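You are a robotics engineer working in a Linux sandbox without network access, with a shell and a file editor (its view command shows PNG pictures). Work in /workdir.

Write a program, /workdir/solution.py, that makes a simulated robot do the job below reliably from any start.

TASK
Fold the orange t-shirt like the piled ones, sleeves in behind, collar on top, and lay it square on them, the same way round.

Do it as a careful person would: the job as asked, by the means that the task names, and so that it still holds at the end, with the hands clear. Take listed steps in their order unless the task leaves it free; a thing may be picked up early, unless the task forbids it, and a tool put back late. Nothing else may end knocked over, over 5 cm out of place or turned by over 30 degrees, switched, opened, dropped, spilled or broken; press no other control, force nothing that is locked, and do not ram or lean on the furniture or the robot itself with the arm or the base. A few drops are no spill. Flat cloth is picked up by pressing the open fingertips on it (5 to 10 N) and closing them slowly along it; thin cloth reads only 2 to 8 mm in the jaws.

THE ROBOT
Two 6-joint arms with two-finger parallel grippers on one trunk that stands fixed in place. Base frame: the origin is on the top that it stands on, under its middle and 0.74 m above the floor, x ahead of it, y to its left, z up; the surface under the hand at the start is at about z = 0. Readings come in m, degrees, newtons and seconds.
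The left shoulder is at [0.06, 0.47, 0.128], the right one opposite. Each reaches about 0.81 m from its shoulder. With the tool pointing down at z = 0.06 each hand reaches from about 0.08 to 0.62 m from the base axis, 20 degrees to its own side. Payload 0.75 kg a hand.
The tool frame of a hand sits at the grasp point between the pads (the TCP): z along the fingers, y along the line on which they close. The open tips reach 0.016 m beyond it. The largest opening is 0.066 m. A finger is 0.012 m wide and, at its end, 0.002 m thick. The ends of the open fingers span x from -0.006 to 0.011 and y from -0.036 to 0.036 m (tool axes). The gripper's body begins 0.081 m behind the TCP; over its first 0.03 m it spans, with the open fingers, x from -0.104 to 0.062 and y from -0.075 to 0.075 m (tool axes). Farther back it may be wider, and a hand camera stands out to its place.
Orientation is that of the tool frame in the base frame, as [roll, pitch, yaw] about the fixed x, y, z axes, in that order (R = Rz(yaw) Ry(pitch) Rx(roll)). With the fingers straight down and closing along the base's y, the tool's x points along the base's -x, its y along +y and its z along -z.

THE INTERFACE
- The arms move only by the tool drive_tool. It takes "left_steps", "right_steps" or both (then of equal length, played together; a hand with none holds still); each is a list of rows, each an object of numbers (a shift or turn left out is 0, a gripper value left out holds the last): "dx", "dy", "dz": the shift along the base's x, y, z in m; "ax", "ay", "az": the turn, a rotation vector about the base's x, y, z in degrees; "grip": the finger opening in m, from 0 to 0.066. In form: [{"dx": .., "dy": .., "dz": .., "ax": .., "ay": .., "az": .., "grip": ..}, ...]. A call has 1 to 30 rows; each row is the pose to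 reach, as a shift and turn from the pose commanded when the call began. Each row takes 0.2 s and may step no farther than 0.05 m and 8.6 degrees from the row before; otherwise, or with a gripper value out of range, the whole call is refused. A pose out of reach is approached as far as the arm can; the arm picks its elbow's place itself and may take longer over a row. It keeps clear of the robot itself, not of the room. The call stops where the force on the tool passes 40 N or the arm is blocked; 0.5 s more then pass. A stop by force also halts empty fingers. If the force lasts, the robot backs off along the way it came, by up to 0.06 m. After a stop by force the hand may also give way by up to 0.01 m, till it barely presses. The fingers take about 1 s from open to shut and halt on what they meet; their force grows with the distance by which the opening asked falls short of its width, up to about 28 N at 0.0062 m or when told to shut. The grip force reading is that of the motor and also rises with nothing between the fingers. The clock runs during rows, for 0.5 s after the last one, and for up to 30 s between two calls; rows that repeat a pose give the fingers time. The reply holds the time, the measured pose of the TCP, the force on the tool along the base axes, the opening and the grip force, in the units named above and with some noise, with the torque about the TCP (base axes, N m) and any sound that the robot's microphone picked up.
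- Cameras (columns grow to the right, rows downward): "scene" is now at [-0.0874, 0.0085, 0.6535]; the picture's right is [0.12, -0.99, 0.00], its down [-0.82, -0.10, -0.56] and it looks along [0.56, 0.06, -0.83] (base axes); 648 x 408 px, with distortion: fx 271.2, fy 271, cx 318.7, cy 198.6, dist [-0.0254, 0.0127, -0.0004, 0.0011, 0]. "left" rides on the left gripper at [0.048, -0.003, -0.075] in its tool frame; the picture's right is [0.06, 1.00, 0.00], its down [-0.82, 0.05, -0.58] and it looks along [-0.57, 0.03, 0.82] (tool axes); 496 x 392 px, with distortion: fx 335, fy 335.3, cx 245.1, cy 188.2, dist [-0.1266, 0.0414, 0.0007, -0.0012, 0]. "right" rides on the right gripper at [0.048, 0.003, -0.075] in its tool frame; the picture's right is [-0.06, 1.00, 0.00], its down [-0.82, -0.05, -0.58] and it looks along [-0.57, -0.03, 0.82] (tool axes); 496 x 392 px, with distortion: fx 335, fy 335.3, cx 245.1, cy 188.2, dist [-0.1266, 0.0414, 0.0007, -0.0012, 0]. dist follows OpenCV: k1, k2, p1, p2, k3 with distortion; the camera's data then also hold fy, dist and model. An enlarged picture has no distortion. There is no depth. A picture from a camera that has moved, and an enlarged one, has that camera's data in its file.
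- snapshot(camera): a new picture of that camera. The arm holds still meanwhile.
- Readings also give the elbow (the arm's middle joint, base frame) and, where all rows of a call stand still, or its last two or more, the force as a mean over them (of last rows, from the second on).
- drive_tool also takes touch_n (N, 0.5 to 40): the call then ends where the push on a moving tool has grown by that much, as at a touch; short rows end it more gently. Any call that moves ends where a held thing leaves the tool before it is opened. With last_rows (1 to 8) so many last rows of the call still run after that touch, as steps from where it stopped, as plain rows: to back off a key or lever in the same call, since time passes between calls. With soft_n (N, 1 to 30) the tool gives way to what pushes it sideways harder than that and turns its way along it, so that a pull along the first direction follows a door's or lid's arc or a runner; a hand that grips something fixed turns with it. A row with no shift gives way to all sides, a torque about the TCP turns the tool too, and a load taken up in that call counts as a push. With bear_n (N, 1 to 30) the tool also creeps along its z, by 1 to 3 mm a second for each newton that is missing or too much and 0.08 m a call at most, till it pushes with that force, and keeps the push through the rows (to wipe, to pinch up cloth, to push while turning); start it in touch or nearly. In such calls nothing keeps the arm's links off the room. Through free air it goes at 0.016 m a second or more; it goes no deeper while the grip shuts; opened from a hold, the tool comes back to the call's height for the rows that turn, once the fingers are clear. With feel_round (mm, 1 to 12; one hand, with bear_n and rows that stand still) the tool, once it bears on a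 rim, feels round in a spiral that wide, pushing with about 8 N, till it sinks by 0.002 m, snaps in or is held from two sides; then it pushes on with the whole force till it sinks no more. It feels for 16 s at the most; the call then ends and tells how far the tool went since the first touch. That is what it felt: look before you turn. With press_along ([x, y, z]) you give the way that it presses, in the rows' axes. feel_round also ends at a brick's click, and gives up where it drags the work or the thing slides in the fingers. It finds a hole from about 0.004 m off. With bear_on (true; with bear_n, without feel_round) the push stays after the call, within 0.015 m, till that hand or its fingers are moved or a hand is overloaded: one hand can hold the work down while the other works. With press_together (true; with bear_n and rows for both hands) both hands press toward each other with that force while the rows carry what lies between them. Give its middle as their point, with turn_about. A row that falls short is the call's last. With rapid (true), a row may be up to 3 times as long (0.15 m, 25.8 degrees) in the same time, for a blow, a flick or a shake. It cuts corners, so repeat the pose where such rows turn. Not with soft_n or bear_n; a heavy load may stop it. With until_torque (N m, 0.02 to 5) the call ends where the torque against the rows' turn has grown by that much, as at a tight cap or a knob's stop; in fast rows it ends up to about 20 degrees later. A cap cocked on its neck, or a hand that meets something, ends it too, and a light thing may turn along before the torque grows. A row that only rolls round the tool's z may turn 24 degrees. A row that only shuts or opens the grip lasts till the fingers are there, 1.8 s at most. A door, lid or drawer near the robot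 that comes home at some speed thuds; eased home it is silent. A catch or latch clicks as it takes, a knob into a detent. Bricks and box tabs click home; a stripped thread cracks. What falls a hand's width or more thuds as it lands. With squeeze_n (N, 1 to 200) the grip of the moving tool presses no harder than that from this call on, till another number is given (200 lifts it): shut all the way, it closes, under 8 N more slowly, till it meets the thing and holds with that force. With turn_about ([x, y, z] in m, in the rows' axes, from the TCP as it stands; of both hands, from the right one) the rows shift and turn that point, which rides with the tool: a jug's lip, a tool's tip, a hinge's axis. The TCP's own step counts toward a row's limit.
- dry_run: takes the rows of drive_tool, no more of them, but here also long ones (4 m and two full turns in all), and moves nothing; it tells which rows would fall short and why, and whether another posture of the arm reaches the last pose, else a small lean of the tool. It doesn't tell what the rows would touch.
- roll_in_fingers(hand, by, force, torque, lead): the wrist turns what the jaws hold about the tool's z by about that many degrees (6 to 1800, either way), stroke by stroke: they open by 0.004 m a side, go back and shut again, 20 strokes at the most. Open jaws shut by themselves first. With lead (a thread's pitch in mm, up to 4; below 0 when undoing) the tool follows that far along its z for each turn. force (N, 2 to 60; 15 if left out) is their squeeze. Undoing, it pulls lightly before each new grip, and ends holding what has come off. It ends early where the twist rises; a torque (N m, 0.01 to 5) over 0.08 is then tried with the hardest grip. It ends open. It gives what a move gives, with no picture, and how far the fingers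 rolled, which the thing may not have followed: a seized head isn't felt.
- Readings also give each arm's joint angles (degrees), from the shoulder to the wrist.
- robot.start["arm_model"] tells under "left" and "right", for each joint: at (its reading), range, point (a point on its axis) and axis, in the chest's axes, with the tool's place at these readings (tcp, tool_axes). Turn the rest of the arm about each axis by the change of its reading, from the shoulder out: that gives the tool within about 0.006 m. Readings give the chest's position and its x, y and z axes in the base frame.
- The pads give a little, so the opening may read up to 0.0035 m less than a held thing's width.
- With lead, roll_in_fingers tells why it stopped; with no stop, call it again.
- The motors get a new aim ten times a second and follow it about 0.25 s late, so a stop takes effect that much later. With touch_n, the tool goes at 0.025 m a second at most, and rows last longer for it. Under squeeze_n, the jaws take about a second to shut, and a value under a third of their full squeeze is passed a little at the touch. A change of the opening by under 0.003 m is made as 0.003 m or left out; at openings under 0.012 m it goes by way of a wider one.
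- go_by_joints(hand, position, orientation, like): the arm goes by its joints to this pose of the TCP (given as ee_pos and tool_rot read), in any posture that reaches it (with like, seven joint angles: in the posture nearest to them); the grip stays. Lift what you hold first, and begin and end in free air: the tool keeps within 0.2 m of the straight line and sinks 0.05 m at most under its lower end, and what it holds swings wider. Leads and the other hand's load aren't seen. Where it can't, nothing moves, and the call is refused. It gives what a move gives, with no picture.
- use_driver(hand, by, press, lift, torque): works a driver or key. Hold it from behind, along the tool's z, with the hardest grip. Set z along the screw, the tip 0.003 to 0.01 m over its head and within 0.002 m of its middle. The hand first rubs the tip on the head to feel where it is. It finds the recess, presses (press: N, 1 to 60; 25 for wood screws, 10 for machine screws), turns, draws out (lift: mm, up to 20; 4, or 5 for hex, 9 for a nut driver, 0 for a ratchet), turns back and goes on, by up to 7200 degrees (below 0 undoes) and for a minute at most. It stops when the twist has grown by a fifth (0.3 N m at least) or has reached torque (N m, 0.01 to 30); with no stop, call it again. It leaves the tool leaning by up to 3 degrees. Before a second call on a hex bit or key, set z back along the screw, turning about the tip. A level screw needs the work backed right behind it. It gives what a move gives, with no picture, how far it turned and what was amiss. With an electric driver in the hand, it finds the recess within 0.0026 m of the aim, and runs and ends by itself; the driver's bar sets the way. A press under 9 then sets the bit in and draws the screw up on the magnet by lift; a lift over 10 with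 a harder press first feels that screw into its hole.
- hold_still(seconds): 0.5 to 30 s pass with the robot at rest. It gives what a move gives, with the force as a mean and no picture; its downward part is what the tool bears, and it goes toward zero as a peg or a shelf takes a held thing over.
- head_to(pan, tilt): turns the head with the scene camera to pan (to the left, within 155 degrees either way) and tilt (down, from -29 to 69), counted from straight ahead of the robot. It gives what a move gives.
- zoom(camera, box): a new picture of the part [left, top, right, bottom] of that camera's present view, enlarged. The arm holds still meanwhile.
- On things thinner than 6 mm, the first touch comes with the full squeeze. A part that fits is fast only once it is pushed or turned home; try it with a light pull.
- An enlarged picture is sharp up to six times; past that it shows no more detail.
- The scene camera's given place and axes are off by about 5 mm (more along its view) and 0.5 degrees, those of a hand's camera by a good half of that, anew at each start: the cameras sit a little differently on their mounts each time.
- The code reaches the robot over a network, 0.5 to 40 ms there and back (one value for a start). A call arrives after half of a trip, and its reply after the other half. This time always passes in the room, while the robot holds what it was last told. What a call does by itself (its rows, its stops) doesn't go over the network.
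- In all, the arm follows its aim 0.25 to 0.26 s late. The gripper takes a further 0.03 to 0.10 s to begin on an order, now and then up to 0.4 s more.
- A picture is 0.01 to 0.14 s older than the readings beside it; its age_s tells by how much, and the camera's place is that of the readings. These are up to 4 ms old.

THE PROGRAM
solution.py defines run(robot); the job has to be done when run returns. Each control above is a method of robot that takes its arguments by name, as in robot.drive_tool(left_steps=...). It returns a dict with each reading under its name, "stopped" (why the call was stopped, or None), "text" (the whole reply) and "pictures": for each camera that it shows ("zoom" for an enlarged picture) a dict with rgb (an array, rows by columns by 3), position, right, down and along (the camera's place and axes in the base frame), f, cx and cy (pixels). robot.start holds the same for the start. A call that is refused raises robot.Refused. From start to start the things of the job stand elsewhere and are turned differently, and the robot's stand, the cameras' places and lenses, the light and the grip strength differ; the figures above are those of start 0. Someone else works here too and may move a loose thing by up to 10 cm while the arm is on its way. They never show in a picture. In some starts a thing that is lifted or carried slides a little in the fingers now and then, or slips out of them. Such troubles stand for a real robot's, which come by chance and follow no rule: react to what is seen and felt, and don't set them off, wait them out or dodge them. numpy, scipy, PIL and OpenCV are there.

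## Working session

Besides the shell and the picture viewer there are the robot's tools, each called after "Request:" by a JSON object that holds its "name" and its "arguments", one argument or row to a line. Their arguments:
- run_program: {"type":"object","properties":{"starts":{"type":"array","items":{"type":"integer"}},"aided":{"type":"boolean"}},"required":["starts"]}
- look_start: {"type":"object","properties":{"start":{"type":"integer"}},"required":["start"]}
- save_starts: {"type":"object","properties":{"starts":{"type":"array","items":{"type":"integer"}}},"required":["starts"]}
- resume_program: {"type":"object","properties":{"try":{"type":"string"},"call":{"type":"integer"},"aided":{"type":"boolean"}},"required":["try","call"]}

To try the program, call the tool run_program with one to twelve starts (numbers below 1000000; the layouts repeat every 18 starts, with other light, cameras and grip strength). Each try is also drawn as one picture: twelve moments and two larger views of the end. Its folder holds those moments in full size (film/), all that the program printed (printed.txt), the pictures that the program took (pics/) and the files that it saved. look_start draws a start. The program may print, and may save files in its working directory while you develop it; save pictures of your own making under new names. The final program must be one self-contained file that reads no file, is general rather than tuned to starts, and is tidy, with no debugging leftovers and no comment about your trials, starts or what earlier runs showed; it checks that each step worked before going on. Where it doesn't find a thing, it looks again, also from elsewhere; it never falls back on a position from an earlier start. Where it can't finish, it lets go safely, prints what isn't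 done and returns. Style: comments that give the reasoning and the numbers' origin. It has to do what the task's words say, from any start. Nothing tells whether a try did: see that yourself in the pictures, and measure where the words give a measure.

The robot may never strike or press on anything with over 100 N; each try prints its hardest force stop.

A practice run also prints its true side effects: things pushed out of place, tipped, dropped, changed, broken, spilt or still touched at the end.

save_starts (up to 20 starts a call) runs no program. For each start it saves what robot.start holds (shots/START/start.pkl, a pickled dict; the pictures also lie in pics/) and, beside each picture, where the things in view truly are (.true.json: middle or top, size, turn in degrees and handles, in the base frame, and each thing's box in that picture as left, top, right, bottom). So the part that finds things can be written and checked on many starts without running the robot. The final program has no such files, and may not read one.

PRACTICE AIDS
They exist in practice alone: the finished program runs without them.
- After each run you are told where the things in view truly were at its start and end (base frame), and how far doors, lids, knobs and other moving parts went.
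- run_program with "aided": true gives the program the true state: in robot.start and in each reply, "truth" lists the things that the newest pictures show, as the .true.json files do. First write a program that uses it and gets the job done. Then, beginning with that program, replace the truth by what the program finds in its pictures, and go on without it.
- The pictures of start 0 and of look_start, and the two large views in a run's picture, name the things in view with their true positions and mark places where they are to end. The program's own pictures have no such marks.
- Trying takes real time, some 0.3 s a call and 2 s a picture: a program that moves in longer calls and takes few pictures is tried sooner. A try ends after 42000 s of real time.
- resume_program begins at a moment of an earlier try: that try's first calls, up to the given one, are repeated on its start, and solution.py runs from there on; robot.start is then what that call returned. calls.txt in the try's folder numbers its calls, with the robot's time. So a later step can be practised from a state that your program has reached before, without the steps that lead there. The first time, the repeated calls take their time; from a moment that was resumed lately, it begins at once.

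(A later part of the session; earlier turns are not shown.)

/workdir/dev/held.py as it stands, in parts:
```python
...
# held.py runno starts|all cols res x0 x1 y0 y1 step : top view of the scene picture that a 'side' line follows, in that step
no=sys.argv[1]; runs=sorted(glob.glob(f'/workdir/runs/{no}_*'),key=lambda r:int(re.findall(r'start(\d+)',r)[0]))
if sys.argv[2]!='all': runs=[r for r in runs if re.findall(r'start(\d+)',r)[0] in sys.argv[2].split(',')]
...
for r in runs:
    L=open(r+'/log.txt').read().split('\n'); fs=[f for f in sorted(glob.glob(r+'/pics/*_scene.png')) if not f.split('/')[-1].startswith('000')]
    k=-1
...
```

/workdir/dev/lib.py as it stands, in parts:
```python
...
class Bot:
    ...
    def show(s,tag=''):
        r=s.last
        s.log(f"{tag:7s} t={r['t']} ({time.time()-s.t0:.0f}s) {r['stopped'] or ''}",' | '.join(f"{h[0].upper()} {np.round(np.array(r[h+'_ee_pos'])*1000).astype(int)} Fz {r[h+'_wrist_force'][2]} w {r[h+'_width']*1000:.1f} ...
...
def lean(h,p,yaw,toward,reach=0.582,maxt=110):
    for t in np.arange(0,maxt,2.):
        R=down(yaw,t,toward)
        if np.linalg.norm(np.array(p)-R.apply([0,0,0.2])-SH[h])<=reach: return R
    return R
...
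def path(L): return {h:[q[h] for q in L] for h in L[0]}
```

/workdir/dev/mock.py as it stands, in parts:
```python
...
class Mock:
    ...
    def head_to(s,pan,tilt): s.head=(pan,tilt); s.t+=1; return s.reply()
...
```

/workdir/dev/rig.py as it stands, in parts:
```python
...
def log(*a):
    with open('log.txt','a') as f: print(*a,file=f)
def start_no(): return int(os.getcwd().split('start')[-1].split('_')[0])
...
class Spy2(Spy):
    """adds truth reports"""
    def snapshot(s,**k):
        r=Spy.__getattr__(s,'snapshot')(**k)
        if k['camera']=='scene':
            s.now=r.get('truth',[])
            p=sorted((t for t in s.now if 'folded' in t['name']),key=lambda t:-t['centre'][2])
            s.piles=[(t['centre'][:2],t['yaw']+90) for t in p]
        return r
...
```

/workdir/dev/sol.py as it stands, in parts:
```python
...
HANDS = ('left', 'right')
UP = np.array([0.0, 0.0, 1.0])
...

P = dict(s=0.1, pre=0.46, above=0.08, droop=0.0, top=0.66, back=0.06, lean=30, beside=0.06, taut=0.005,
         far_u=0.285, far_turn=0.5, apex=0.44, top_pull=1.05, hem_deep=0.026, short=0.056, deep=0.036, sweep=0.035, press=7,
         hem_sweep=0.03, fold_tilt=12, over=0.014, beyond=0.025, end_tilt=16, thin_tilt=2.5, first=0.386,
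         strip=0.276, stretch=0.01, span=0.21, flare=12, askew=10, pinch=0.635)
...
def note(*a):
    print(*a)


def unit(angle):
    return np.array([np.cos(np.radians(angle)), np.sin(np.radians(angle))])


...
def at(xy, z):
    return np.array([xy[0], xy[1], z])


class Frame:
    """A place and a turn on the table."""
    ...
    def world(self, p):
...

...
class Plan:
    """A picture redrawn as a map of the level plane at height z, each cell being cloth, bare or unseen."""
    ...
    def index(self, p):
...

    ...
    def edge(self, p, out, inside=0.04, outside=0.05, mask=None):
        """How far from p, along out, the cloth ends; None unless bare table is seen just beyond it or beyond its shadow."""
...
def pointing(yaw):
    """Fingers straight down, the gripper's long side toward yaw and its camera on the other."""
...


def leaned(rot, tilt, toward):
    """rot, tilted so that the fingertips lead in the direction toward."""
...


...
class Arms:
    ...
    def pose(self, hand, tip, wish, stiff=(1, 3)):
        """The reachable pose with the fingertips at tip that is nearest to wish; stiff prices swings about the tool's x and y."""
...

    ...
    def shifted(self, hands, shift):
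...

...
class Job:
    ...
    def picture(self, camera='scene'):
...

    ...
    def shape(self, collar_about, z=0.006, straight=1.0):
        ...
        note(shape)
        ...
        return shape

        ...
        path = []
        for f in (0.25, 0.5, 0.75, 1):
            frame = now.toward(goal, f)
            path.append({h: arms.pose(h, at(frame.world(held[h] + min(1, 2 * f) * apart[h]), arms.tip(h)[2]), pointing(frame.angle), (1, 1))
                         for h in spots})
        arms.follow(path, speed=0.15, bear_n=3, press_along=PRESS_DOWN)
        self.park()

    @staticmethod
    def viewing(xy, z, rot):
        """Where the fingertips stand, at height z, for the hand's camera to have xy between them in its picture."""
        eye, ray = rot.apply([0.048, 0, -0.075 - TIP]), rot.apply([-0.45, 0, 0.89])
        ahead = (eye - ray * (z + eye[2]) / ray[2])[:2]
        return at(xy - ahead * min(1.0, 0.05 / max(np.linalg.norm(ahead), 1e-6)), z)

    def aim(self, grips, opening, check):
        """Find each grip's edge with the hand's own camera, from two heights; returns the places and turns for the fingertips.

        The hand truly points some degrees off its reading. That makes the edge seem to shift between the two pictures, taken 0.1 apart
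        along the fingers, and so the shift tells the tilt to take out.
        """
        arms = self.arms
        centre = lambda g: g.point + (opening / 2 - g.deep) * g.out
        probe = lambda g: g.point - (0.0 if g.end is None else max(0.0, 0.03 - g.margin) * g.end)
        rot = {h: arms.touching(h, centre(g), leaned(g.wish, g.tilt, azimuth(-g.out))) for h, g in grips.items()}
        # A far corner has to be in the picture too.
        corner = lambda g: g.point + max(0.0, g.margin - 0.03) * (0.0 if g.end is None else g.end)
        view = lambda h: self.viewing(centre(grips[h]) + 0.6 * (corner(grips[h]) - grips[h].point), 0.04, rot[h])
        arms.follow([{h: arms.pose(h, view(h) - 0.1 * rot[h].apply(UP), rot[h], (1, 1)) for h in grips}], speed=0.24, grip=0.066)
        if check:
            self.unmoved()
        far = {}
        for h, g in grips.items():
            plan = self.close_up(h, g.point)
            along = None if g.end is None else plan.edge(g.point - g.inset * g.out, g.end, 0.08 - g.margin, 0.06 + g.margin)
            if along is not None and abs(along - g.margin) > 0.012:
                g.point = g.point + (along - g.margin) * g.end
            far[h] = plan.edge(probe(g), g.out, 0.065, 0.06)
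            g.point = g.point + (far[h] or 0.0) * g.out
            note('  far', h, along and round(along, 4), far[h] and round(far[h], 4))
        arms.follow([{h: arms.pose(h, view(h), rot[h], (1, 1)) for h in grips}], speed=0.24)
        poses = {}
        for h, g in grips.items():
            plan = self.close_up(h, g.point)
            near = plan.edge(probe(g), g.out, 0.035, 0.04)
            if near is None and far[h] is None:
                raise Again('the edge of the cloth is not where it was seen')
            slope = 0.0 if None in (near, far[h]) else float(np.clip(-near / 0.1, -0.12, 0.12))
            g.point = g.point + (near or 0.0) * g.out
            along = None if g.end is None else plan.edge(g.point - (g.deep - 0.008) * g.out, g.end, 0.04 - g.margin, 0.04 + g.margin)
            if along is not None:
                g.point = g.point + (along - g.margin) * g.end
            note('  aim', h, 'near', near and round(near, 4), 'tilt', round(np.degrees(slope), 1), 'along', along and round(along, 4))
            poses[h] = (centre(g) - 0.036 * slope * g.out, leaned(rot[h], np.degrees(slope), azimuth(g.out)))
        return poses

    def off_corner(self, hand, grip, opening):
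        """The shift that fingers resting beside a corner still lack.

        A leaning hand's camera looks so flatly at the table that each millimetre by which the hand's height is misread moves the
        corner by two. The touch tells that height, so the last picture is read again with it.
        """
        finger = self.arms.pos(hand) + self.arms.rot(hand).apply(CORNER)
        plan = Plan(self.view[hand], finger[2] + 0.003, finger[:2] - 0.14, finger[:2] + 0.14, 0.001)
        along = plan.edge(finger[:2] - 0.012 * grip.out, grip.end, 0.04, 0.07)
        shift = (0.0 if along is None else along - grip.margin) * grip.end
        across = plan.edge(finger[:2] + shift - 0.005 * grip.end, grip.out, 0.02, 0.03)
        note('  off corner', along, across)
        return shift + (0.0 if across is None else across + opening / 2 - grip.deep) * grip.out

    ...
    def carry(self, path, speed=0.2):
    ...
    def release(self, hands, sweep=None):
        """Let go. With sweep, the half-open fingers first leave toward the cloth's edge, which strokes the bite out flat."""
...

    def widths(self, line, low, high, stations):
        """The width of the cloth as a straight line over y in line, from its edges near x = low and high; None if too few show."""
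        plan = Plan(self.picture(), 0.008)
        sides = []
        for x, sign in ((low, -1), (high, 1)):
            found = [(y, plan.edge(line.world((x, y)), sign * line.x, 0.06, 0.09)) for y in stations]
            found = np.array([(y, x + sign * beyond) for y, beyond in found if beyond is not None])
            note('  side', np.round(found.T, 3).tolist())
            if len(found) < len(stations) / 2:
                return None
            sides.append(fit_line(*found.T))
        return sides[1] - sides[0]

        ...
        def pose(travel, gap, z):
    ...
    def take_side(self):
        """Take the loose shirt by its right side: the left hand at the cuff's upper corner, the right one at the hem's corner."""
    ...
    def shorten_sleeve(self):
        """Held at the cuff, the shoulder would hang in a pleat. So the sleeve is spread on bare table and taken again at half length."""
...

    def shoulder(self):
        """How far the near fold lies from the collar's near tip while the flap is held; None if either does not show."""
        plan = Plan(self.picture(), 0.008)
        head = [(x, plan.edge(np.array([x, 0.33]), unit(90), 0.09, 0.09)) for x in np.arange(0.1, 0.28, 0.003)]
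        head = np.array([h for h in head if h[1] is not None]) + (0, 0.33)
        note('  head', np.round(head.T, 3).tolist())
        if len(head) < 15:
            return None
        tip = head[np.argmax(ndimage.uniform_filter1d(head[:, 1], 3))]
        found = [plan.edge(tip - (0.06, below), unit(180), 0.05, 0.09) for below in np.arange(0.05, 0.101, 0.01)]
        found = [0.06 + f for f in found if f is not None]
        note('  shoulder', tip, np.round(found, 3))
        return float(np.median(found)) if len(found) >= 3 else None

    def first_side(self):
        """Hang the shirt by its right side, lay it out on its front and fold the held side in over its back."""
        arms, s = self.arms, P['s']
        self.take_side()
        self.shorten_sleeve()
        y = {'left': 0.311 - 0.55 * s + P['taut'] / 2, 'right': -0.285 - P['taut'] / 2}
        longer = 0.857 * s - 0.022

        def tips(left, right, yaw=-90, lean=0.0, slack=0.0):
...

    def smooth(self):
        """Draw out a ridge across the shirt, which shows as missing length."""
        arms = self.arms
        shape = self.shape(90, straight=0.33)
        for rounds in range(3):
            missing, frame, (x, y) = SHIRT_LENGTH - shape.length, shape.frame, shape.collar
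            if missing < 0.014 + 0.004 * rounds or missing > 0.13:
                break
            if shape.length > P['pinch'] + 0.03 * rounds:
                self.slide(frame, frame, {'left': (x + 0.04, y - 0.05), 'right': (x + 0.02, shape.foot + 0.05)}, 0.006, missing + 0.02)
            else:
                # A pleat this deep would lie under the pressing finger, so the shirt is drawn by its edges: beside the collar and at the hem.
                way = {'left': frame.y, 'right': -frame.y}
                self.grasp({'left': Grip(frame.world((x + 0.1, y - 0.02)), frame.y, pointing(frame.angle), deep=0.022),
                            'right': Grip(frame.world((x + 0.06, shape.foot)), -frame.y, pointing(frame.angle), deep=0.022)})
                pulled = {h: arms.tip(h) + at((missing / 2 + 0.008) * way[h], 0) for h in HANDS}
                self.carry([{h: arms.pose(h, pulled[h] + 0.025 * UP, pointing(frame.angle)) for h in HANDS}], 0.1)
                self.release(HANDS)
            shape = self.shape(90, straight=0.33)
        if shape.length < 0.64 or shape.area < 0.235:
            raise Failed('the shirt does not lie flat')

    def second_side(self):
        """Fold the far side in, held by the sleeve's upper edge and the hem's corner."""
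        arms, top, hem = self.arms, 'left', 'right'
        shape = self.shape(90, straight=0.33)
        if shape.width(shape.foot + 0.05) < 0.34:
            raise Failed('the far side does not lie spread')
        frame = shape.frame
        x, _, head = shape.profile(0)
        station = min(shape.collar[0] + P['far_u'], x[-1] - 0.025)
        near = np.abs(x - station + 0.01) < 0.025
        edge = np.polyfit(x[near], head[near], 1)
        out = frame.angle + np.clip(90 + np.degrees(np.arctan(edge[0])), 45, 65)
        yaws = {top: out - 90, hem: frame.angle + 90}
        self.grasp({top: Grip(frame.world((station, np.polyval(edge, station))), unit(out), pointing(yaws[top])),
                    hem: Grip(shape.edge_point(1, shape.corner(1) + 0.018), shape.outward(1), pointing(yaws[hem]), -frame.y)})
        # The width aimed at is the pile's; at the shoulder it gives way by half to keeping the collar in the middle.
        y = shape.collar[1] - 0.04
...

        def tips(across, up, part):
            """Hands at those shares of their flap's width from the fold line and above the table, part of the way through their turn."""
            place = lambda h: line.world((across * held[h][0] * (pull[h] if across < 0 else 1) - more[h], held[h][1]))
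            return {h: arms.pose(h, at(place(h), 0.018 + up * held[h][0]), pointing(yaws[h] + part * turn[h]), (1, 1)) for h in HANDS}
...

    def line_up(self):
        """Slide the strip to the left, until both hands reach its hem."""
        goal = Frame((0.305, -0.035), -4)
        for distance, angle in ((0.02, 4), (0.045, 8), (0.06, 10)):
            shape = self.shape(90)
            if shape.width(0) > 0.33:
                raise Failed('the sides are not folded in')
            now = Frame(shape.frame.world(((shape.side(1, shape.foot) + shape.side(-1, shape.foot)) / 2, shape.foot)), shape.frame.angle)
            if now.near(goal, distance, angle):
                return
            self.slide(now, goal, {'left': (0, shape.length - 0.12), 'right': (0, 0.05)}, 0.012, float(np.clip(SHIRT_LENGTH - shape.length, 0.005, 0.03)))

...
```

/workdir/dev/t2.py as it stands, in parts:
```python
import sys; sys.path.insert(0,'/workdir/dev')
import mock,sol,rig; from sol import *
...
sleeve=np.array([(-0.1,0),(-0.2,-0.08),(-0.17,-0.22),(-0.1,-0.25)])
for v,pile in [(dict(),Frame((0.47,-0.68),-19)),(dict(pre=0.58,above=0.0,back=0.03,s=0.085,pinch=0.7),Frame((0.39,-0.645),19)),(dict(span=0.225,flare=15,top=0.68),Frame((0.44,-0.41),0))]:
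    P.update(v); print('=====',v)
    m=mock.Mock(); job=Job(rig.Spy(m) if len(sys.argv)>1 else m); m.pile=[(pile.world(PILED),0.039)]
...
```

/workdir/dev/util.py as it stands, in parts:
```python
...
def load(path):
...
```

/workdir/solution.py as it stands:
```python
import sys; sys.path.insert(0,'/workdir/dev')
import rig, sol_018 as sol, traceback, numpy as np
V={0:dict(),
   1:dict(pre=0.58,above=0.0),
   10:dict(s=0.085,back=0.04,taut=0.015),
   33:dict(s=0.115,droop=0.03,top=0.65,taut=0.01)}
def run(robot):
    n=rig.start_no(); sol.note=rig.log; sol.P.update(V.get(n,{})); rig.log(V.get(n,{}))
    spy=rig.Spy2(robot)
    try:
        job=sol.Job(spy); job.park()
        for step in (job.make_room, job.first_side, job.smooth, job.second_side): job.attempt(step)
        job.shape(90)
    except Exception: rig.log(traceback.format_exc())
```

View /workdir/view/g.png

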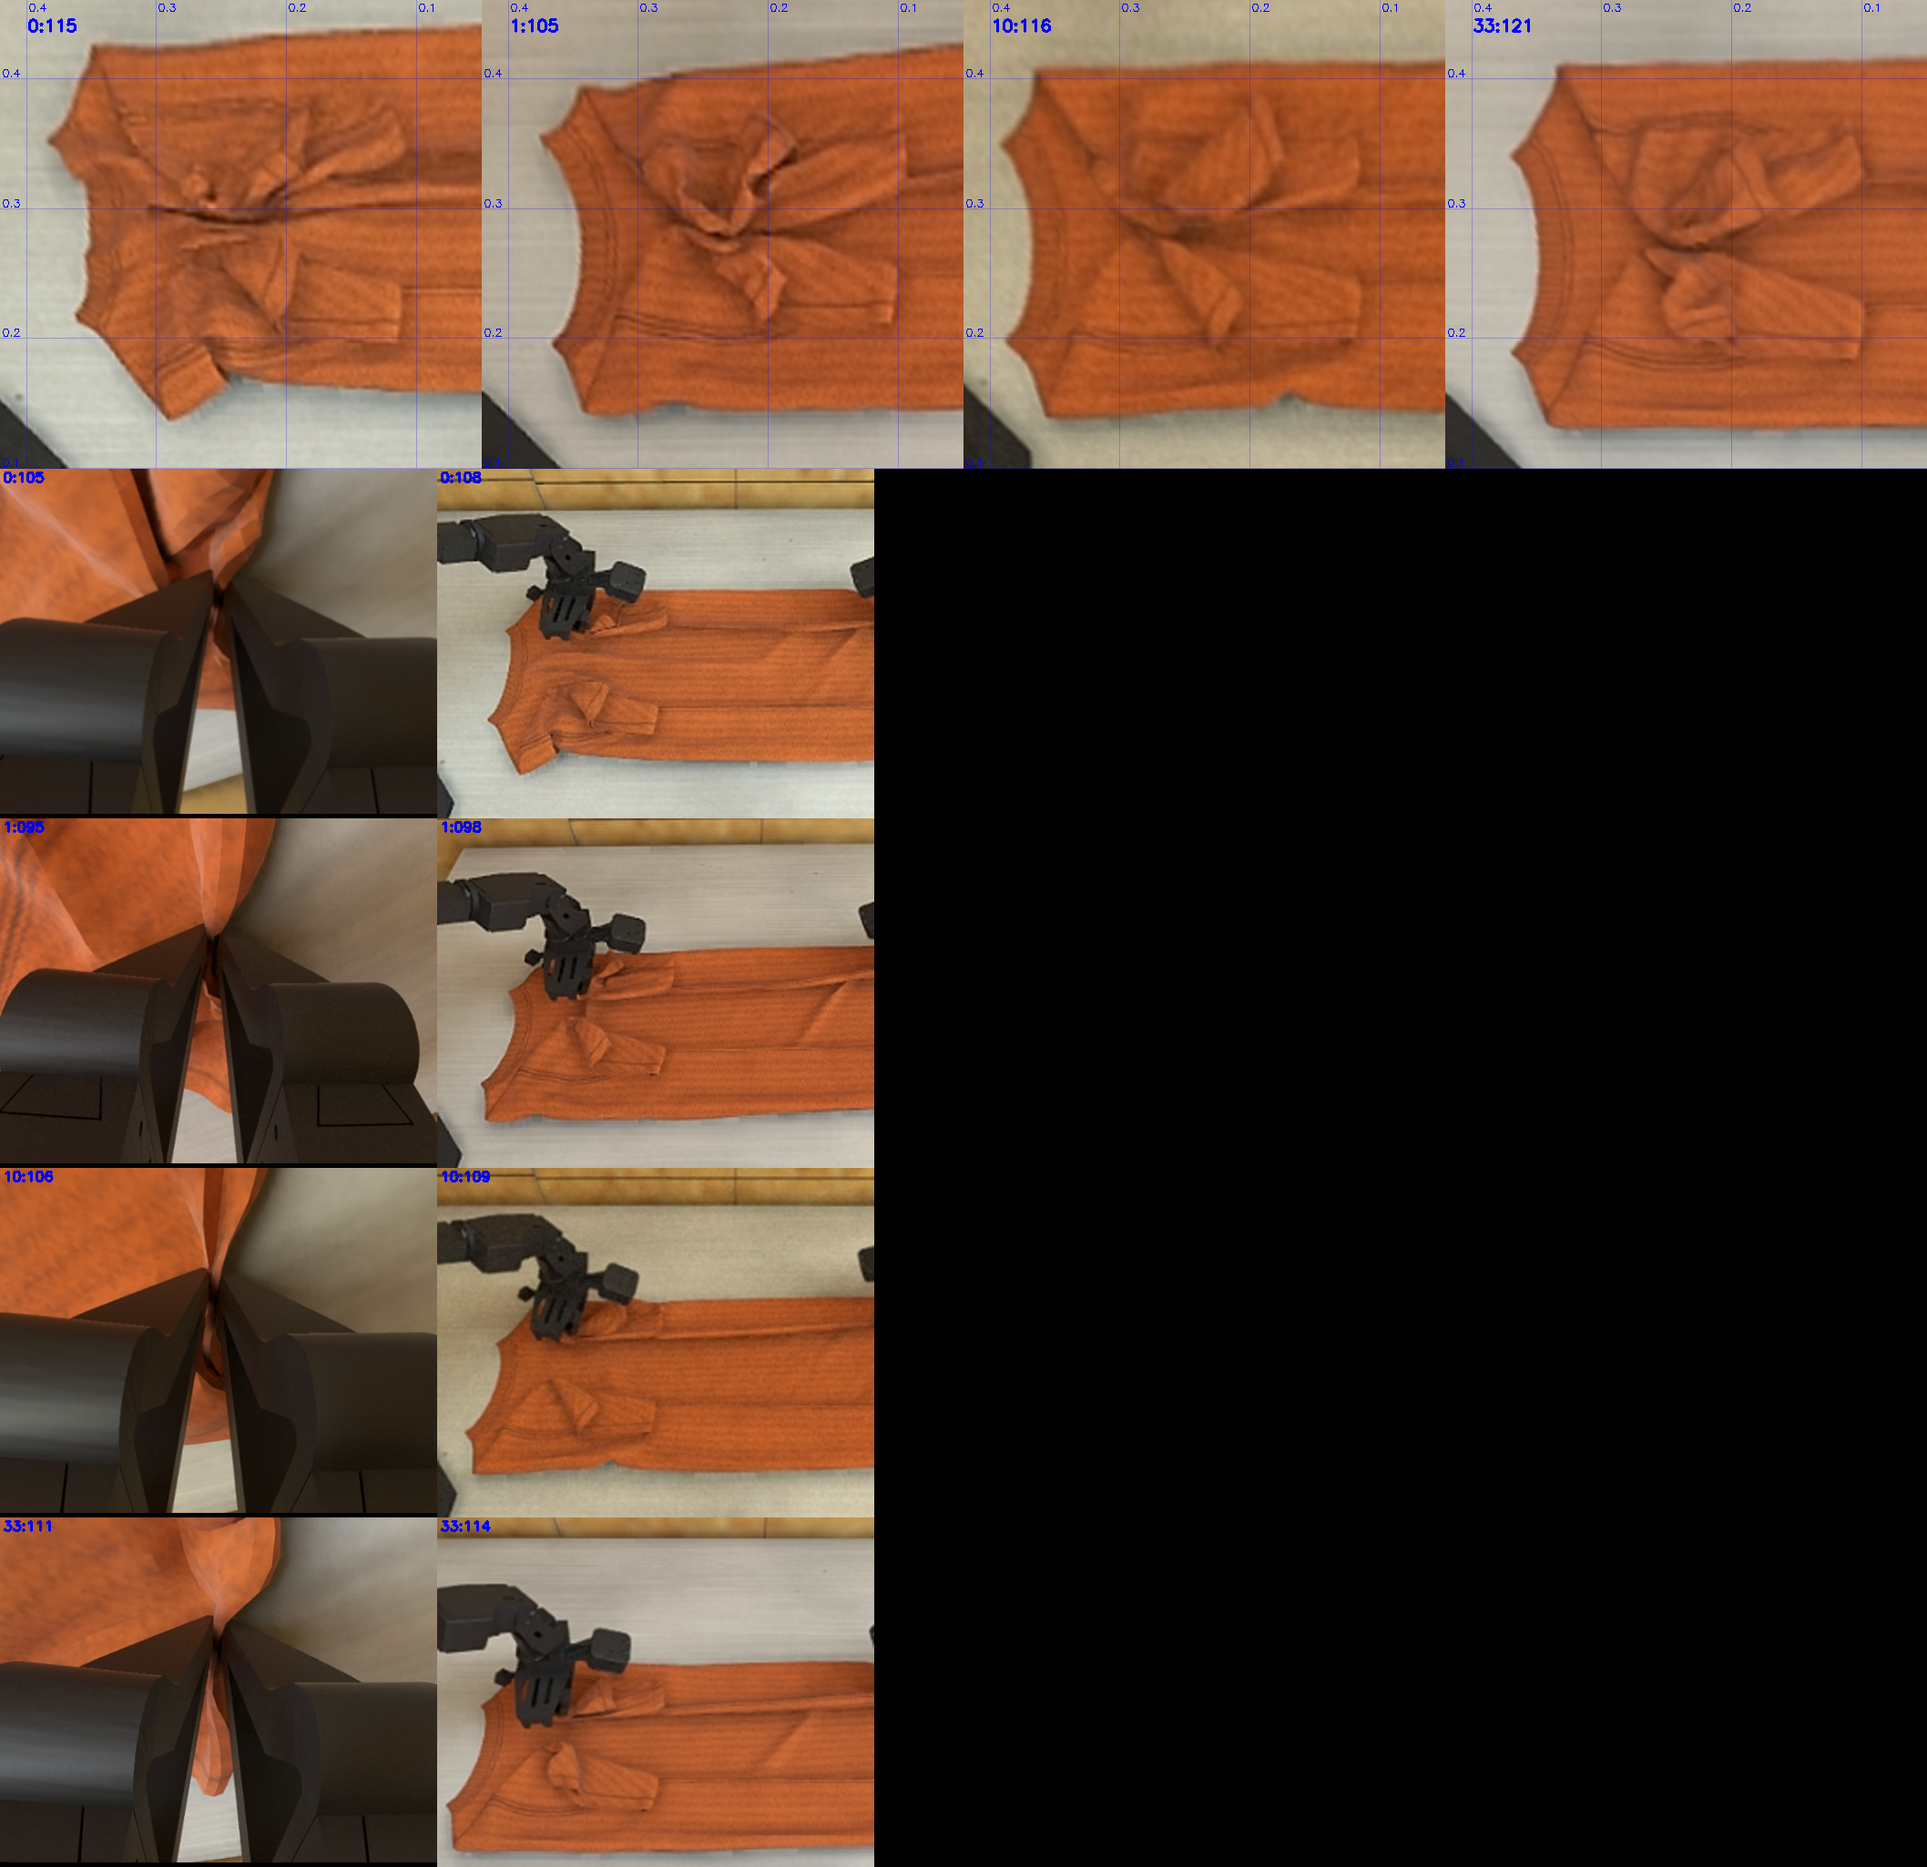

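```bash
cd /workdir; cat > dev/tw.py <<'E'
import sys,glob,re
sys.path.insert(0,'/workdir/dev')
import util; from sol import *
for no in sys.argv[1:]:
  for r in sorted(glob.glob(f'/workdir/runs/{no}_*'),key=lambda r:int(re.findall(r'start(\d+)',r)[0])):
    L=open(r+'/log.txt').read().split('\n'); fs=[f for f in sorted(glob.glob(r+'/pics/*_scene.png')) if not f.split('/')[-1].startswith('000')]
    k=-1
    for i,l in enumerate(L):
        if '[scene]' in l:
            k+=1
            if L[i+1].startswith('  side') and any('first_side' in x for x in L[i-5:i]):
                plan=Plan(util.load(fs[k]),0.008)
                head = [(x, plan.edge(np.array([x, 0.33]), unit(90), 0.09, 0.09)) for x in np.arange(0.1, 0.3, 0.003)]
                head = np.array([h for h in head if h[1] is not None]) + (0, 0.33)
                if len(head)<10: print(r,'none'); continue
                tip = head[np.argmax(ndimage.uniform_filter1d(head[:, 1], 3))]
                found = [plan.edge(tip - (0.06, below), unit(180), 0.08, 0.09) for below in np.arange(0.05, 0.3, 0.015)]
                hem=plan.edge(np.array([0.35,-0.29]),unit(-90),0.1,0.1)
                print(r[14:],tip.round(3),hem and round(tip[1]+0.29+hem,3),[None if f is None else round(1000*(0.06+f)) for f in found])
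E
python dev/tw.py 015 017 018
```

```text
015_start19 [0.205 0.365] 0.663 [56, 56, 54, 54, 52, 50, 48, 44, 46, 46, 44, 42, 40, 40, 42, 42, 42]
015_start30 [0.172 0.337] 0.596 [39, 35, 33, 31, 27, 25, 23, 19, 17, 17, 13, 9, 11, 15, 19, 21, 23]
015_start31 [0.208 0.358] 0.643 [61, 57, 49, 47, 55, 59, 61, 63, 61, 55, 59, 63, 65, 67, 69, 71, 71]
015_start33 [0.274 0.338] 0.571 [None, None, None, None, None, None, None, 144, 141, 137, 133, 129, 125, 127, 125, 123, 121]
015_start35 [0.205 0.341] None [54, 54, 54, 52, 50, 48, 46, 46, 44, 44, 44, 44, 40, 34, 30, 36, 40]
015_start36 [0.214 0.362] 0.641 [49, 47, 45, 43, 37, 29, 35, 37, 37, 37, 37, 37, 39, 43, 45, 47, 47]
015_start38 [0.166 0.35 ] 0.595 [41, 39, 39, 35, 35, 33, 31, 27, 23, 19, 13, 5, -5, -7, -3, 3, 5]
015_start40 [0.22 0.37] 0.671 [53, 53, 51, 51, 49, 49, 47, 47, 47, 47, 47, 45, 45, 43, 43, 45, 45]
015_start42 [0.253 0.342] 0.617 [84, 84, 84, 84, 84, 82, 82, 84, 82, 84, 80, 82, 88, 94, 96, 98, 100]
015_start44 [0.208 0.337] 0.658 [53, 53, 51, 49, 49, 47, 47, 43, 41, 41, 37, 35, 31, 29, 29, 33, 37]
015_start46 [0.235 0.353] 0.674 [68, 66, 56, 60, 62, 64, 66, 66, 66, 68, 68, 68, 68, 68, 68, 68, 70]
017_start0 [0.238 0.286] None [87, 85, 71, 67, 69, 69, 69, 69, 75, 79, 81, 81, 83, 85, 87, 89, 91]
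017_start1 [0.25  0.337] 0.671 [101, 101, 101, 101, 101, 103, 103, 103, 103, 105, 105, 105, 105, 105, 107, 107, 109]
017_start2 [0.22 0.33] 0.644 [83, 83, 79, 73, 57, 55, 57, 61, 63, 65, 65, 67, 69, 71, 71, 73, 75]
017_start4 [0.289 0.349] None [120, 122, 122, 122, 122, 122, 122, 122, 120, 120, 120, 118, 118, 116, 116, 118, 118]
017_start6 [0.259 0.31 ] None [110, 110, 104, 96, 88, 78, 80, 82, 84, 86, 88, 90, 92, 94, 96, 98, 98]
017_start8 [0.253 0.357] 0.675 [104, 106, 106, 106, 106, 104, 100, 98, 92, 94, 94, 96, 94, 90, 98, 104, 108]
017_start10 [0.274 0.338] 0.651 [107, 105, 103, 101, 99, 91, 93, 95, 99, 101, 103, 105, 109, 111, 113, 113, 115]
017_start12 [0.217 0.317] 0.619 [96, 94, 88, 82, 72, 64, 68, 72, 76, 78, 82, 82, 84, 84, 86, 86, 88]
017_start14 [0.259 0.337] None [94, 96, 98, 100, 100, 98, 96, 96, 94, 92, 90, 88, 86, 80, 84, 90, 96]
017_start17 [0.25  0.341] None [95, 97, 99, 101, 99, 97, 93, 95, 97, 97, 97, 97, 97, 97, 99, 101, 101]
017_start33 [0.223 0.337] 0.662 [80, 80, 78, 76, 74, 70, 66, 70, 72, 74, 74, 76, 76, 76, 78, 78, 80]
017_start45 [0.238 0.338] 0.66 [85, 85, 83, 81, 81, 77, 75, 73, 73, 71, 69, 67, 61, 55, 59, 65, 69]
018_start0 [0.208 0.354] 0.651 [103, 101, 93, 83, 77, 77, 75, 77, 77, 77, 77, 77, 77, 77, 77, 77, 77]
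018_start1 [0.196 0.362] 0.675 [107, 107, 105, 101, 99, 93, 93, 95, 91, 89, 89, 87, 87, 87, 85, 85, 85]
018_start10 [0.193 0.37 ] 0.655 [98, 96, 94, 92, 88, 86, 84, 82, 78, 72, 68, 64, 66, 68, 68, 68, 70]
018_start33 [0.187 0.361] 0.67 [96, 96, 94, 92, 90, 88, 86, 84, 84, 84, 82, 80, 80, 80, 78, 78, 78]
```

```bash
cd /workdir; python - <<'E'
s=open('dev/sol.py').read()
a=s.index("    def shoulder(self):"); b=s.index("    def smooth(self):")
new='''    @staticmethod
    def shoulder(plan):
        """While the near flap is held: how far its fold lies from the collar's tip, and the depth of a kink in it; None if unseen."""
        head = [(x, plan.edge(np.array([x, 0.33]), unit(90), 0.09, 0.09)) for x in np.arange(0.1, 0.28, 0.003)]
        head = np.array([(x, 0.33 + beyond) for x, beyond in head if beyond is not None])
        if len(head) < 15:
            return None
        tip = head[np.argmax(ndimage.uniform_filter1d(head[:, 1], 3))]
        fold = [(below, plan.edge(tip - (0.07, below), unit(180), 0.06, 0.09)) for below in np.arange(0.05, 0.201, 0.01)]
        fold = np.array([(below, 0.07 + beyond) for below, beyond in fold if beyond is not None])
        note('  shoulder', tip, np.round(fold.T, 3).tolist())
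        if len(fold) < 10:
            return None
        return float(np.median(fold[:6, 1])), float(np.max(np.interp(fold[:, 0], *fold[[0, -1]].T) - fold[:, 1]))

    def first_side(self):
        """Hang the shirt by its right side, lay it out on its front and fold the held side in over its back."""
        arms, s, back = self.arms, P['s'], P['back']
        self.take_side()
        self.shorten_sleeve()

        def tips(left, right, yaw=-90, lean=0.0):
            """Hands at those (x, z); the left one's fingertips lead toward the robot by lean."""
            wish = {'left': leaned(pointing(yaw), lean, 180), 'right': pointing(-90)}
            return {h: arms.pose(h, np.array([x, y[h], z]), wish[h], (1, 5)) for h, (x, z) in zip(HANDS, (left, right))}
        # A shoulder that swings behind the hanging shirt lands twisted. Then it is hung again, tauter and with the hem's corner higher.
        for again in range(3):
            taut, up = P['taut'] + 0.005 * again, 0.857 * s - 0.022 - P['droop'] - 0.02 * again
            y = {'left': 0.311 - 0.55 * s + taut / 2, 'right': -0.285 - taut / 2}
            top = min(0.63, P['top'] - up)
            self.carry([arms.shifted(HANDS, 0.05 * UP), tips((0.31, 0.2), (0.29, 0.22), -90 if again else -125), tips((0.39, 0.38 + up), (0.39, 0.38)),
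                        tips((0.485, top - 0.03 + up), (0.485, top - 0.03)), tips((0.578, top + up), (0.578, top))])
            self.robot.head_to(pan=0, tilt=25)
            self.picture()
            self.robot.head_to(pan=0, tilt=50)
            # Down and back at 45 degrees lays the hanging cloth out; then the flap goes up and over.
            self.carry([tips((0.535, 0.5 + up), (0.543, 0.5)), tips((0.19, 0.23 + up / 2), (0.221, 0.203)), tips((back + 0.02, 0.17), (0.145, 0.135))])
            self.carry([tips((back, 0.13), (0.133, 0.088)), tips((back + 0.08, 0.1), (0.179, 0.054), lean=P['lean'] / 2),
                        tips((back + 0.14, 0.03), (0.193, 0.024), lean=P['lean'])])
            plan = Plan(self.picture(), 0.008)
            width = self.widths(plan, Frame((0.13, 0), 0), 0.0, P['first'], np.arange(0.0, -0.29, -0.02))
            shoulder = self.shoulder(plan)
            note('  KINK' if not shoulder or shoulder[1] >= 0.011 else '  kink', shoulder)
            if shoulder and shoulder[1] < 0.011:
                break
        # The flap is stopped short, as it can be drawn farther but not pushed back. A fold moves by half of what the hand does.
        # The body is 0.497 wide and is to end 0.276 wide, so one fold leaves 0.386, and 0.06 beside the collar's tip.
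        more = [0.07 if shoulder is None else float(np.clip(2 * (shoulder[0] - P['beside']), 0, 0.12)),
                0.02 if width is None else float(np.clip(2 * (np.polyval(width, y['right']) - P['first']), 0, 0.06))]
        note('  more', more, width)
        self.carry([tips((back + 0.14 + more[0], 0.018), (0.193 + more[1], 0.018), lean=P['lean'])], 0.12)
        self.release(HANDS)

'''
s=s[:a]+new+s[b:]
s=s.replace('''    def widths(self, line, low, high, stations):
        """The width of the cloth as a straight line over y in line, from its edges near x = low and high; None if too few show."""
        plan = Plan(self.picture(), 0.008)
''','''    @staticmethod
    def widths(plan, line, low, high, stations):
        """The width of the cloth as a straight line over y in line, from its edges near x = low and high; None if too few show."""
''')
a=s.index("        def tips(across, up, part):"); b=s.index("    def line_up(self):")
s=s[:a]+'''        def tips(across, up, part, low=0.018, higher=0.0):
            """Hands at those shares of their flap's width from the fold line and above the table, part of the way through their turn."""
            poses = {}
            for h in HANDS:
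                rise = higher * (h == top)
                place = line.world((across * held[h][0] * (pull[h] if across < 0 else 1) - more[h] - 0.8 * rise, held[h][1]))
                wish = leaned(pointing(yaws[h] + part * turn[h]), P['far_lean'] * max(0.0, 2 * part - 1) * (h == top), line.angle)
                poses[h] = arms.pose(h, at(place, low + up * held[h][0] + rise), wish, (1, 1))
            return poses
        hoist = [tips(0, 0.8, 0.5, higher=P['far_high']), tips(0, 0.8, 0.5)] if P['far_high'] else []
        self.carry([tips(0.95, 0.15, 0.05), tips(0.55, 0.55, 0.25), tips(0, 0.8, 0.5), *hoist, tips(-0.35, 0.45, 0.75), tips(-0.6, 0.15, 1)])
        # The flap is stopped short, as it can be drawn farther but not pushed back. The fold's loop spreads 0.004 when let go.
        width = self.widths(Plan(self.picture(), 0.008), line, -0.27, 0.0, np.arange(-0.06, -0.62, -0.03))
        for h, y in ((top, -0.06), (hem, -0.6)):
            excess = 0.15 * held[h][0] if width is None else np.polyval(width, y) + 0.004 - aim[h]
            more[h] = float(np.clip(2 * excess, 0, 0.6 * held[h][0]))
        note('  more', more, width)
        # The hands come down only at the end, or they would push the back along.
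        self.carry([tips(-0.6, 0.12, 1), tips(-0.6, 0, 1, 0.022)], 0.12)
        self.release(HANDS)

'''+s[b:]
s=s.replace("station = min(shape.collar[0] + P['far_u'], x[-1] - 0.025)","station = min(shape.collar[0] + P['far_u'], x[-1] - 0.022)")
s=s.replace("droop=0.0, top=0.66, back=0.06, lean=30, beside=0.06, taut=0.005,","droop=0.025, top=0.66, back=0.06, lean=30, beside=0.06, taut=0.015, far_lean=0, far_high=0,")
open('dev/sol.py','w').write(s)
t=open('dev/t2.py').read()
a=t.index("for v,pile in"); b=t.index("    P.update(v)")
t=t[:a]+"for v,pile in [(dict(),Frame((0.47,-0.68),-19)),(dict(far_lean=30,far_high=0.08,pinch=0.7),Frame((0.39,-0.645),19)),(dict(span=0.225,flare=15,far_u=0.37,far_high=0),Frame((0.44,-0.41),0))]:\n"+t[b:]
open('dev/t2.py','w').write(t)
E
timeout 550 python dev/t2.py 2>&1 | grep -E '!!|^t |Error|Failed|=====|kink|KINK|more|line [0-9]+,' | cut -c1-220
```

```text
===== {}
   !! own base first_side.carry ((0.025), 'right', 0, ((0.13), (-0.29), (0.1)))
  kink (0.06699999999999992, 0.0)
  more [0.013999999999999846, 0.007999999999999785] [-1.72324731e-16  3.90000000e-01]
  more {'left': 0.04313561897104972, 'right': 0.032207721903249845} None
t 255.8000000000001
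===== {'far_lean': 30, 'far_high': 0.08, 'pinch': 0.7}
   !! own base first_side.carry ((0.025), 'right', 0, ((0.13), (-0.29), (0.1)))
  kink (0.06699999999999992, 0.0)
  more [0.013999999999999846, 0.007999999999999785] [-1.72324731e-16  3.90000000e-01]
  more {'left': 0.04313561897104972, 'right': 0.03220772190324981} None
   !! own base release.release ((0.024), 'right', 12, ((0.2), (-0.33), (0.08)))
   !! own base release.release ((0.024), 'right', 12, ((0.2), (-0.33), (0.11)))
   !! own base release.park ((0.024), 'right', 12, ((0.2), (-0.33), (0.14)))
t 258.9000000000001
===== {'span': 0.225, 'flare': 15, 'far_u': 0.37, 'far_high': 0}
   !! own base first_side.carry ((0.025), 'right', 0, ((0.13), (-0.29), (0.1)))
  kink (0.06699999999999992, 0.0)
  more [0.013999999999999846, 0.007999999999999785] [-1.72324731e-16  3.90000000e-01]
  more {'left': 0.06380790405790147, 'right': 0.032207721903249845} None
t 256.1000000000001
```

```bash
cd /workdir; sed -i "s/y = {'left': 0.311 - 0.55 \* s + taut \/ 2, 'right': -0.285 - taut \/ 2}/y = {'left': 0.306 - 0.55 * s + taut, 'right': -0.29}/" dev/sol.py; grep -n "0.306 - 0.55" dev/sol.py; cp dev/sol.py dev/sol_019.py; cat > dev/wrap_019.py <<'E'
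import sys; sys.path.insert(0,'/workdir/dev')
import rig, sol_019 as sol, traceback, numpy as np
B=dict(far_lean=30); C=dict(far_lean=30,far_high=0.08); D=dict(far_u=0.37)
S=dict(s=0.115,droop=0.03); T=dict(s=0.09,droop=0.01,taut=0.01); W=dict(span=0.225,flare=15)
V={0:dict(**C),
   2:dict(**B,**W),
   3:dict(**D,**S),
   5:dict(**T),
   6:dict(**C,**S,**W),
   7:dict(**D,**W),
   9:dict(**B,**T),
   11:dict(**S,**W),
   12:dict(**C,**T,pre=0.56),
   13:dict(**D,pre=0.56),
   15:dict(**B,**S,pre=0.56,**W),
   16:dict(far_u=0.31,far_high=0.06,far_lean=30)}
def run(robot):
    n=rig.start_no(); sol.note=rig.log; sol.P.update(V.get(n,{})); rig.log(V.get(n,{}))
    spy=rig.Spy2(robot)
    try: sol.run(spy)
    except Exception: rig.log(traceback.format_exc())
    spy.snapshot(camera='scene')
E
cp dev/wrap_019.py solution.py
```

```text
858:            y = {'left': 0.306 - 0.55 * s + taut, 'right': -0.29}
```

Request:
{"name": "run_program", "arguments": {
  "starts": [0,2,3,5,6,7,9,11,12,13,15,16],
  "aided": true
}}

```text
start 0: the program ran to its end; ended at 353 s after 258 calls; force stops 0; side effects: none; picture: runs/019_start0/film.png
truly, at the start (base frame, m): work t-shirt middle [0.305, 0.002, 0.007], its own corners (two of the hem, then the upper outer ends) [[0.471, 0.162, 0.002], [0.259, -0.288, 0.002], [0.268, -0.342, 0.008], [0.506, 0.33, 0.018]], the middle of its top edge [0.261, 0.04, 0.01], 46% lying open
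truly, at the end (base frame, m): work t-shirt middle [0.364, -0.612, 0.05], its own corners (two of the hem, then the upper outer ends) [[0.507, -0.551, 0.046], [0.455, -0.781, 0.008], [0.458, -0.657, 0.051], [0.4, -0.557, 0.044]], the middle of its top edge [0.547, -0.605, 0.041], 31% lying open; folded work t-shirt middle [0.389, -0.612, 0.029], turned -91.0 degrees; folded work t-shirt middle [0.411, -0.61, 0.009], turned -91.0 degrees

start 2: the program ran to its end; ended at 309 s after 246 calls; force stops 0; side effects: none; picture: runs/019_start2/film.png
truly, at the start (base frame, m): work t-shirt middle [0.353, 0.044, 0.007], its own corners (two of the hem, then the upper outer ends) [[0.444, 0.255, 0.002], [0.422, -0.241, 0.002], [0.451, -0.287, 0.008], [0.412, 0.424, 0.018]], the middle of its top edge [0.297, 0.062, 0.01], 46% lying open
truly, at the end (base frame, m): work t-shirt middle [0.429, -0.566, 0.051], its own corners (two of the hem, then the upper outer ends) [[0.584, -0.517, 0.046], [0.558, -0.708, 0.045], [0.527, -0.634, 0.053], [0.448, -0.503, 0.048]], the middle of its top edge [0.611, -0.55, 0.041], 30% lying open; folded work t-shirt middle [0.451, -0.585, 0.029], turned -92.0 degrees; folded work t-shirt middle [0.469, -0.575, 0.009], turned -92.0 degrees

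start 3: the program ran to its end; ended at 302 s after 230 calls; force stops 0; side effects: none; picture: runs/019_start3/film.png
truly, at the start (base frame, m): work t-shirt middle [0.417, -0.065, 0.007], its own corners (two of the hem, then the upper outer ends) [[0.574, 0.104, 0.002], [0.386, -0.357, 0.002], [0.398, -0.41, 0.008], [0.599, 0.273, 0.018]], the middle of its top edge [0.37, -0.029, 0.01], 46% lying open; folded work t-shirt middle [0.452, -0.654, 0.029], turned -80.0 degrees; folded work t-shirt middle [0.468, -0.65, 0.009], turned -83.0 degrees
truly, at the end (base frame, m): work t-shirt middle [0.44, -0.654, 0.051], its own corners (two of the hem, then the upper outer ends) [[0.591, -0.58, 0.044], [0.579, -0.766, 0.048], [0.524, -0.69, 0.054], [0.498, -0.616, 0.044]], the middle of its top edge [0.622, -0.648, 0.041], 31% lying open; folded work t-shirt middle [0.46, -0.654, 0.029], turned -90.0 degrees; folded work t-shirt middle [0.478, -0.647, 0.009], turned -90.0 degrees

start 5: the program ran to its end; ended at 407 s after 307 calls; force stops 0; side effects: none; picture: runs/019_start5/film.png
truly, at the start (base frame, m): work t-shirt middle [0.447, 0.18, 0.007], its own corners (two of the hem, then the upper outer ends) [[0.569, 0.375, 0.002], [0.472, -0.112, 0.002], [0.494, -0.162, 0.008], [0.562, 0.547, 0.018]], the middle of its top edge [0.395, 0.206, 0.01], 46% lying open; folded work t-shirt middle [0.366, -0.402, 0.029], turned -85.0 degrees; folded work t-shirt middle [0.383, -0.403, 0.009], turned -87.0 degrees
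truly, at the end (base frame, m): work t-shirt middle [0.359, -0.406, 0.051], its own corners (two of the hem, then the upper outer ends) [[0.516, -0.344, 0.052], [0.479, -0.524, 0.046], [0.444, -0.473, 0.045], [0.399, -0.312, 0.049]], the middle of its top edge [0.548, -0.412, 0.041], 31% lying open; folded work t-shirt middle [0.385, -0.409, 0.029], turned -95.0 degrees; folded work t-shirt middle [0.401, -0.41, 0.009], turned -90.0 degrees

start 6: the program ran to its end; ended at 332 s after 265 calls; force stops 0; side effects: none; picture: runs/019_start6/film.png
truly, at the start (base frame, m): work t-shirt middle [0.389, 0.047, 0.007], its own corners (two of the hem, then the upper outer ends) [[0.567, 0.191, 0.002], [0.317, -0.238, 0.002], [0.321, -0.292, 0.008], [0.618, 0.356, 0.018]], the middle of its top edge [0.348, 0.089, 0.01], 46% lying open
truly, at the end (base frame, m): work t-shirt middle [0.433, -0.563, 0.053], its own corners (two of the hem, then the upper outer ends) [[0.578, -0.466, 0.048], [0.55, -0.718, 0.002], [0.529, -0.614, 0.049], [0.482, -0.502, 0.044]], the middle of its top edge [0.61, -0.547, 0.041], 30% lying open; folded work t-shirt middle [0.457, -0.564, 0.029], turned -86.0 degrees; folded work t-shirt middle [0.47, -0.557, 0.009], turned -87.0 degrees

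start 7: the program ran to its end; ended at 361 s after 263 calls; force stops 0; side effects: none; picture: runs/019_start7/film.png
truly, at the start (base frame, m): work t-shirt middle [0.364, -0.008, 0.007], its own corners (two of the hem, then the upper outer ends) [[0.552, 0.125, 0.002], [0.273, -0.287, 0.002], [0.274, -0.341, 0.008], [0.612, 0.286, 0.018]], the middle of its top edge [0.326, 0.037, 0.01], 46% lying open
truly, at the end (base frame, m): work t-shirt middle [0.438, -0.636, 0.051], its own corners (two of the hem, then the upper outer ends) [[0.566, -0.494, 0.051], [0.6, -0.702, 0.044], [0.548, -0.668, 0.05], [0.499, -0.598, 0.044]], the middle of its top edge [0.607, -0.578, 0.041], 31% lying open; folded work t-shirt middle [0.458, -0.623, 0.029], turned -72.0 degrees; folded work t-shirt middle [0.472, -0.627, 0.009], turned -76.0 degrees

start 9: the program ran to its end; ended at 307 s after 237 calls; force stops 0; side effects: none; picture: runs/019_start9/film.png
truly, at the start (base frame, m): work t-shirt middle [0.416, 0.057, 0.007], its own corners (two of the hem, then the upper outer ends) [[0.519, 0.263, 0.002], [0.469, -0.231, 0.002], [0.495, -0.279, 0.008], [0.497, 0.433, 0.018]], the middle of its top edge [0.362, 0.079, 0.01], 46% lying open
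truly, at the end (base frame, m): work t-shirt middle [0.393, -0.57, 0.052], its own corners (two of the hem, then the upper outer ends) [[0.539, -0.49, 0.053], [0.547, -0.662, 0.047], [0.48, -0.638, 0.065], [0.479, -0.439, 0.049]], the middle of its top edge [0.569, -0.568, 0.041], 28% lying open; folded work t-shirt middle [0.413, -0.562, 0.029], turned -86.0 degrees; folded work t-shirt middle [0.429, -0.553, 0.009], turned -87.0 degrees

start 11: the program ran to its end; ended at 332 s after 254 calls; force stops 0; side effects: none; picture: runs/019_start11/film.png
truly, at the start (base frame, m): work t-shirt middle [0.371, -0.027, 0.007], its own corners (two of the hem, then the upper outer ends) [[0.53, 0.14, 0.002], [0.336, -0.319, 0.002], [0.348, -0.372, 0.008], [0.558, 0.309, 0.018]], the middle of its top edge [0.325, 0.009, 0.01], 46% lying open
truly, at the end (base frame, m): work t-shirt middle [0.437, -0.653, 0.05], its own corners (two of the hem, then the upper outer ends) [[0.591, -0.578, 0.041], [0.583, -0.759, 0.044], [0.524, -0.701, 0.049], [0.513, -0.562, 0.06]], the middle of its top edge [0.616, -0.655, 0.041], 30% lying open; folded work t-shirt middle [0.457, -0.668, 0.029], turned -94.0 degrees; folded work t-shirt middle [0.473, -0.661, 0.009], turned -95.0 degrees

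start 12: the program ran to its end; ended at 326 s after 248 calls; force stops 0; side effects: none; picture: runs/019_start12/film.png
truly, at the start (base frame, m): work t-shirt middle [0.364, 0.026, 0.007], its own corners (two of the hem, then the upper outer ends) [[0.54, 0.175, 0.002], [0.299, -0.26, 0.002], [0.304, -0.314, 0.008], [0.586, 0.341, 0.018]], the middle of its top edge [0.322, 0.067, 0.01], 46% lying open
truly, at the end (base frame, m): work t-shirt middle [0.35, -0.587, 0.052], its own corners (two of the hem, then the upper outer ends) [[0.502, -0.563, 0.042], [0.443, -0.729, 0.043], [0.421, -0.691, 0.053], [0.44, -0.543, 0.058]], the middle of its top edge [0.534, -0.598, 0.041], 30% lying open; folded work t-shirt middle [0.371, -0.612, 0.029], turned -101.0 degrees; folded work t-shirt middle [0.387, -0.606, 0.009], turned -100.0 degrees

start 13: the program ran to its end; ended at 323 s after 244 calls; force stops 0; side effects: none; picture: runs/019_start13/film.png
truly, at the start (base frame, m): work t-shirt middle [0.364, -0.03, 0.007], its own corners (two of the hem, then the upper outer ends) [[0.559, 0.093, 0.002], [0.259, -0.304, 0.002], [0.257, -0.358, 0.008], [0.627, 0.25, 0.018]], the middle of its top edge [0.328, 0.017, 0.01], 46% lying open
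truly, at the end (base frame, m): work t-shirt middle [0.354, -0.65, 0.051], its own corners (two of the hem, then the upper outer ends) [[0.486, -0.568, 0.048], [0.501, -0.718, 0.044], [0.445, -0.697, 0.044], [0.404, -0.642, 0.054]], the middle of its top edge [0.539, -0.63, 0.041], 30% lying open; folded work t-shirt middle [0.391, -0.65, 0.009], turned -87.0 degrees

start 15: the program ran to its end; ended at 309 s after 236 calls; force stops 0; side effects: none; picture: runs/019_start15/film.png
truly, at the start (base frame, m): work t-shirt middle [0.378, -0.024, 0.007], its own corners (two of the hem, then the upper outer ends) [[0.462, 0.191, 0.002], [0.457, -0.307, 0.002], [0.488, -0.352, 0.008], [0.423, 0.358, 0.018]], the middle of its top edge [0.321, -0.008, 0.01], 46% lying open
truly, at the end (base frame, m): work t-shirt middle [0.386, -0.619, 0.051], its own corners (two of the hem, then the upper outer ends) [[0.559, -0.587, 0.053], [0.456, -0.766, 0.054], [0.417, -0.694, 0.044], [0.44, -0.611, 0.044]], the middle of its top edge [0.562, -0.674, 0.041], 31% lying open; folded work t-shirt middle [0.406, -0.63, 0.029], turned -112.0 degrees; folded work t-shirt middle [0.419, -0.621, 0.009], turned -112.0 degrees

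start 16: the program ran to its end; ended at 305 s after 234 calls; force stops 0; side effects: none; picture: runs/019_start16/film.png
truly, at the start (base frame, m): work t-shirt middle [0.365, -0.022, 0.007], its own corners (two of the hem, then the upper outer ends) [[0.563, 0.096, 0.002], [0.255, -0.294, 0.002], [0.252, -0.348, 0.008], [0.635, 0.252, 0.018]], the middle of its top edge [0.331, 0.025, 0.01], 46% lying open
truly, at the end (base frame, m): work t-shirt middle [0.339, -0.646, 0.053], its own corners (two of the hem, then the upper outer ends) [[0.494, -0.604, 0.053], [0.425, -0.809, 0.04], [0.4, -0.73, 0.045], [0.4, -0.668, 0.046]], the middle of its top edge [0.518, -0.696, 0.041], 31% lying open; folded work t-shirt middle [0.368, -0.641, 0.029], turned -107.0 degrees; folded work t-shirt middle [0.382, -0.637, 0.009], turned -107.0 degrees
```

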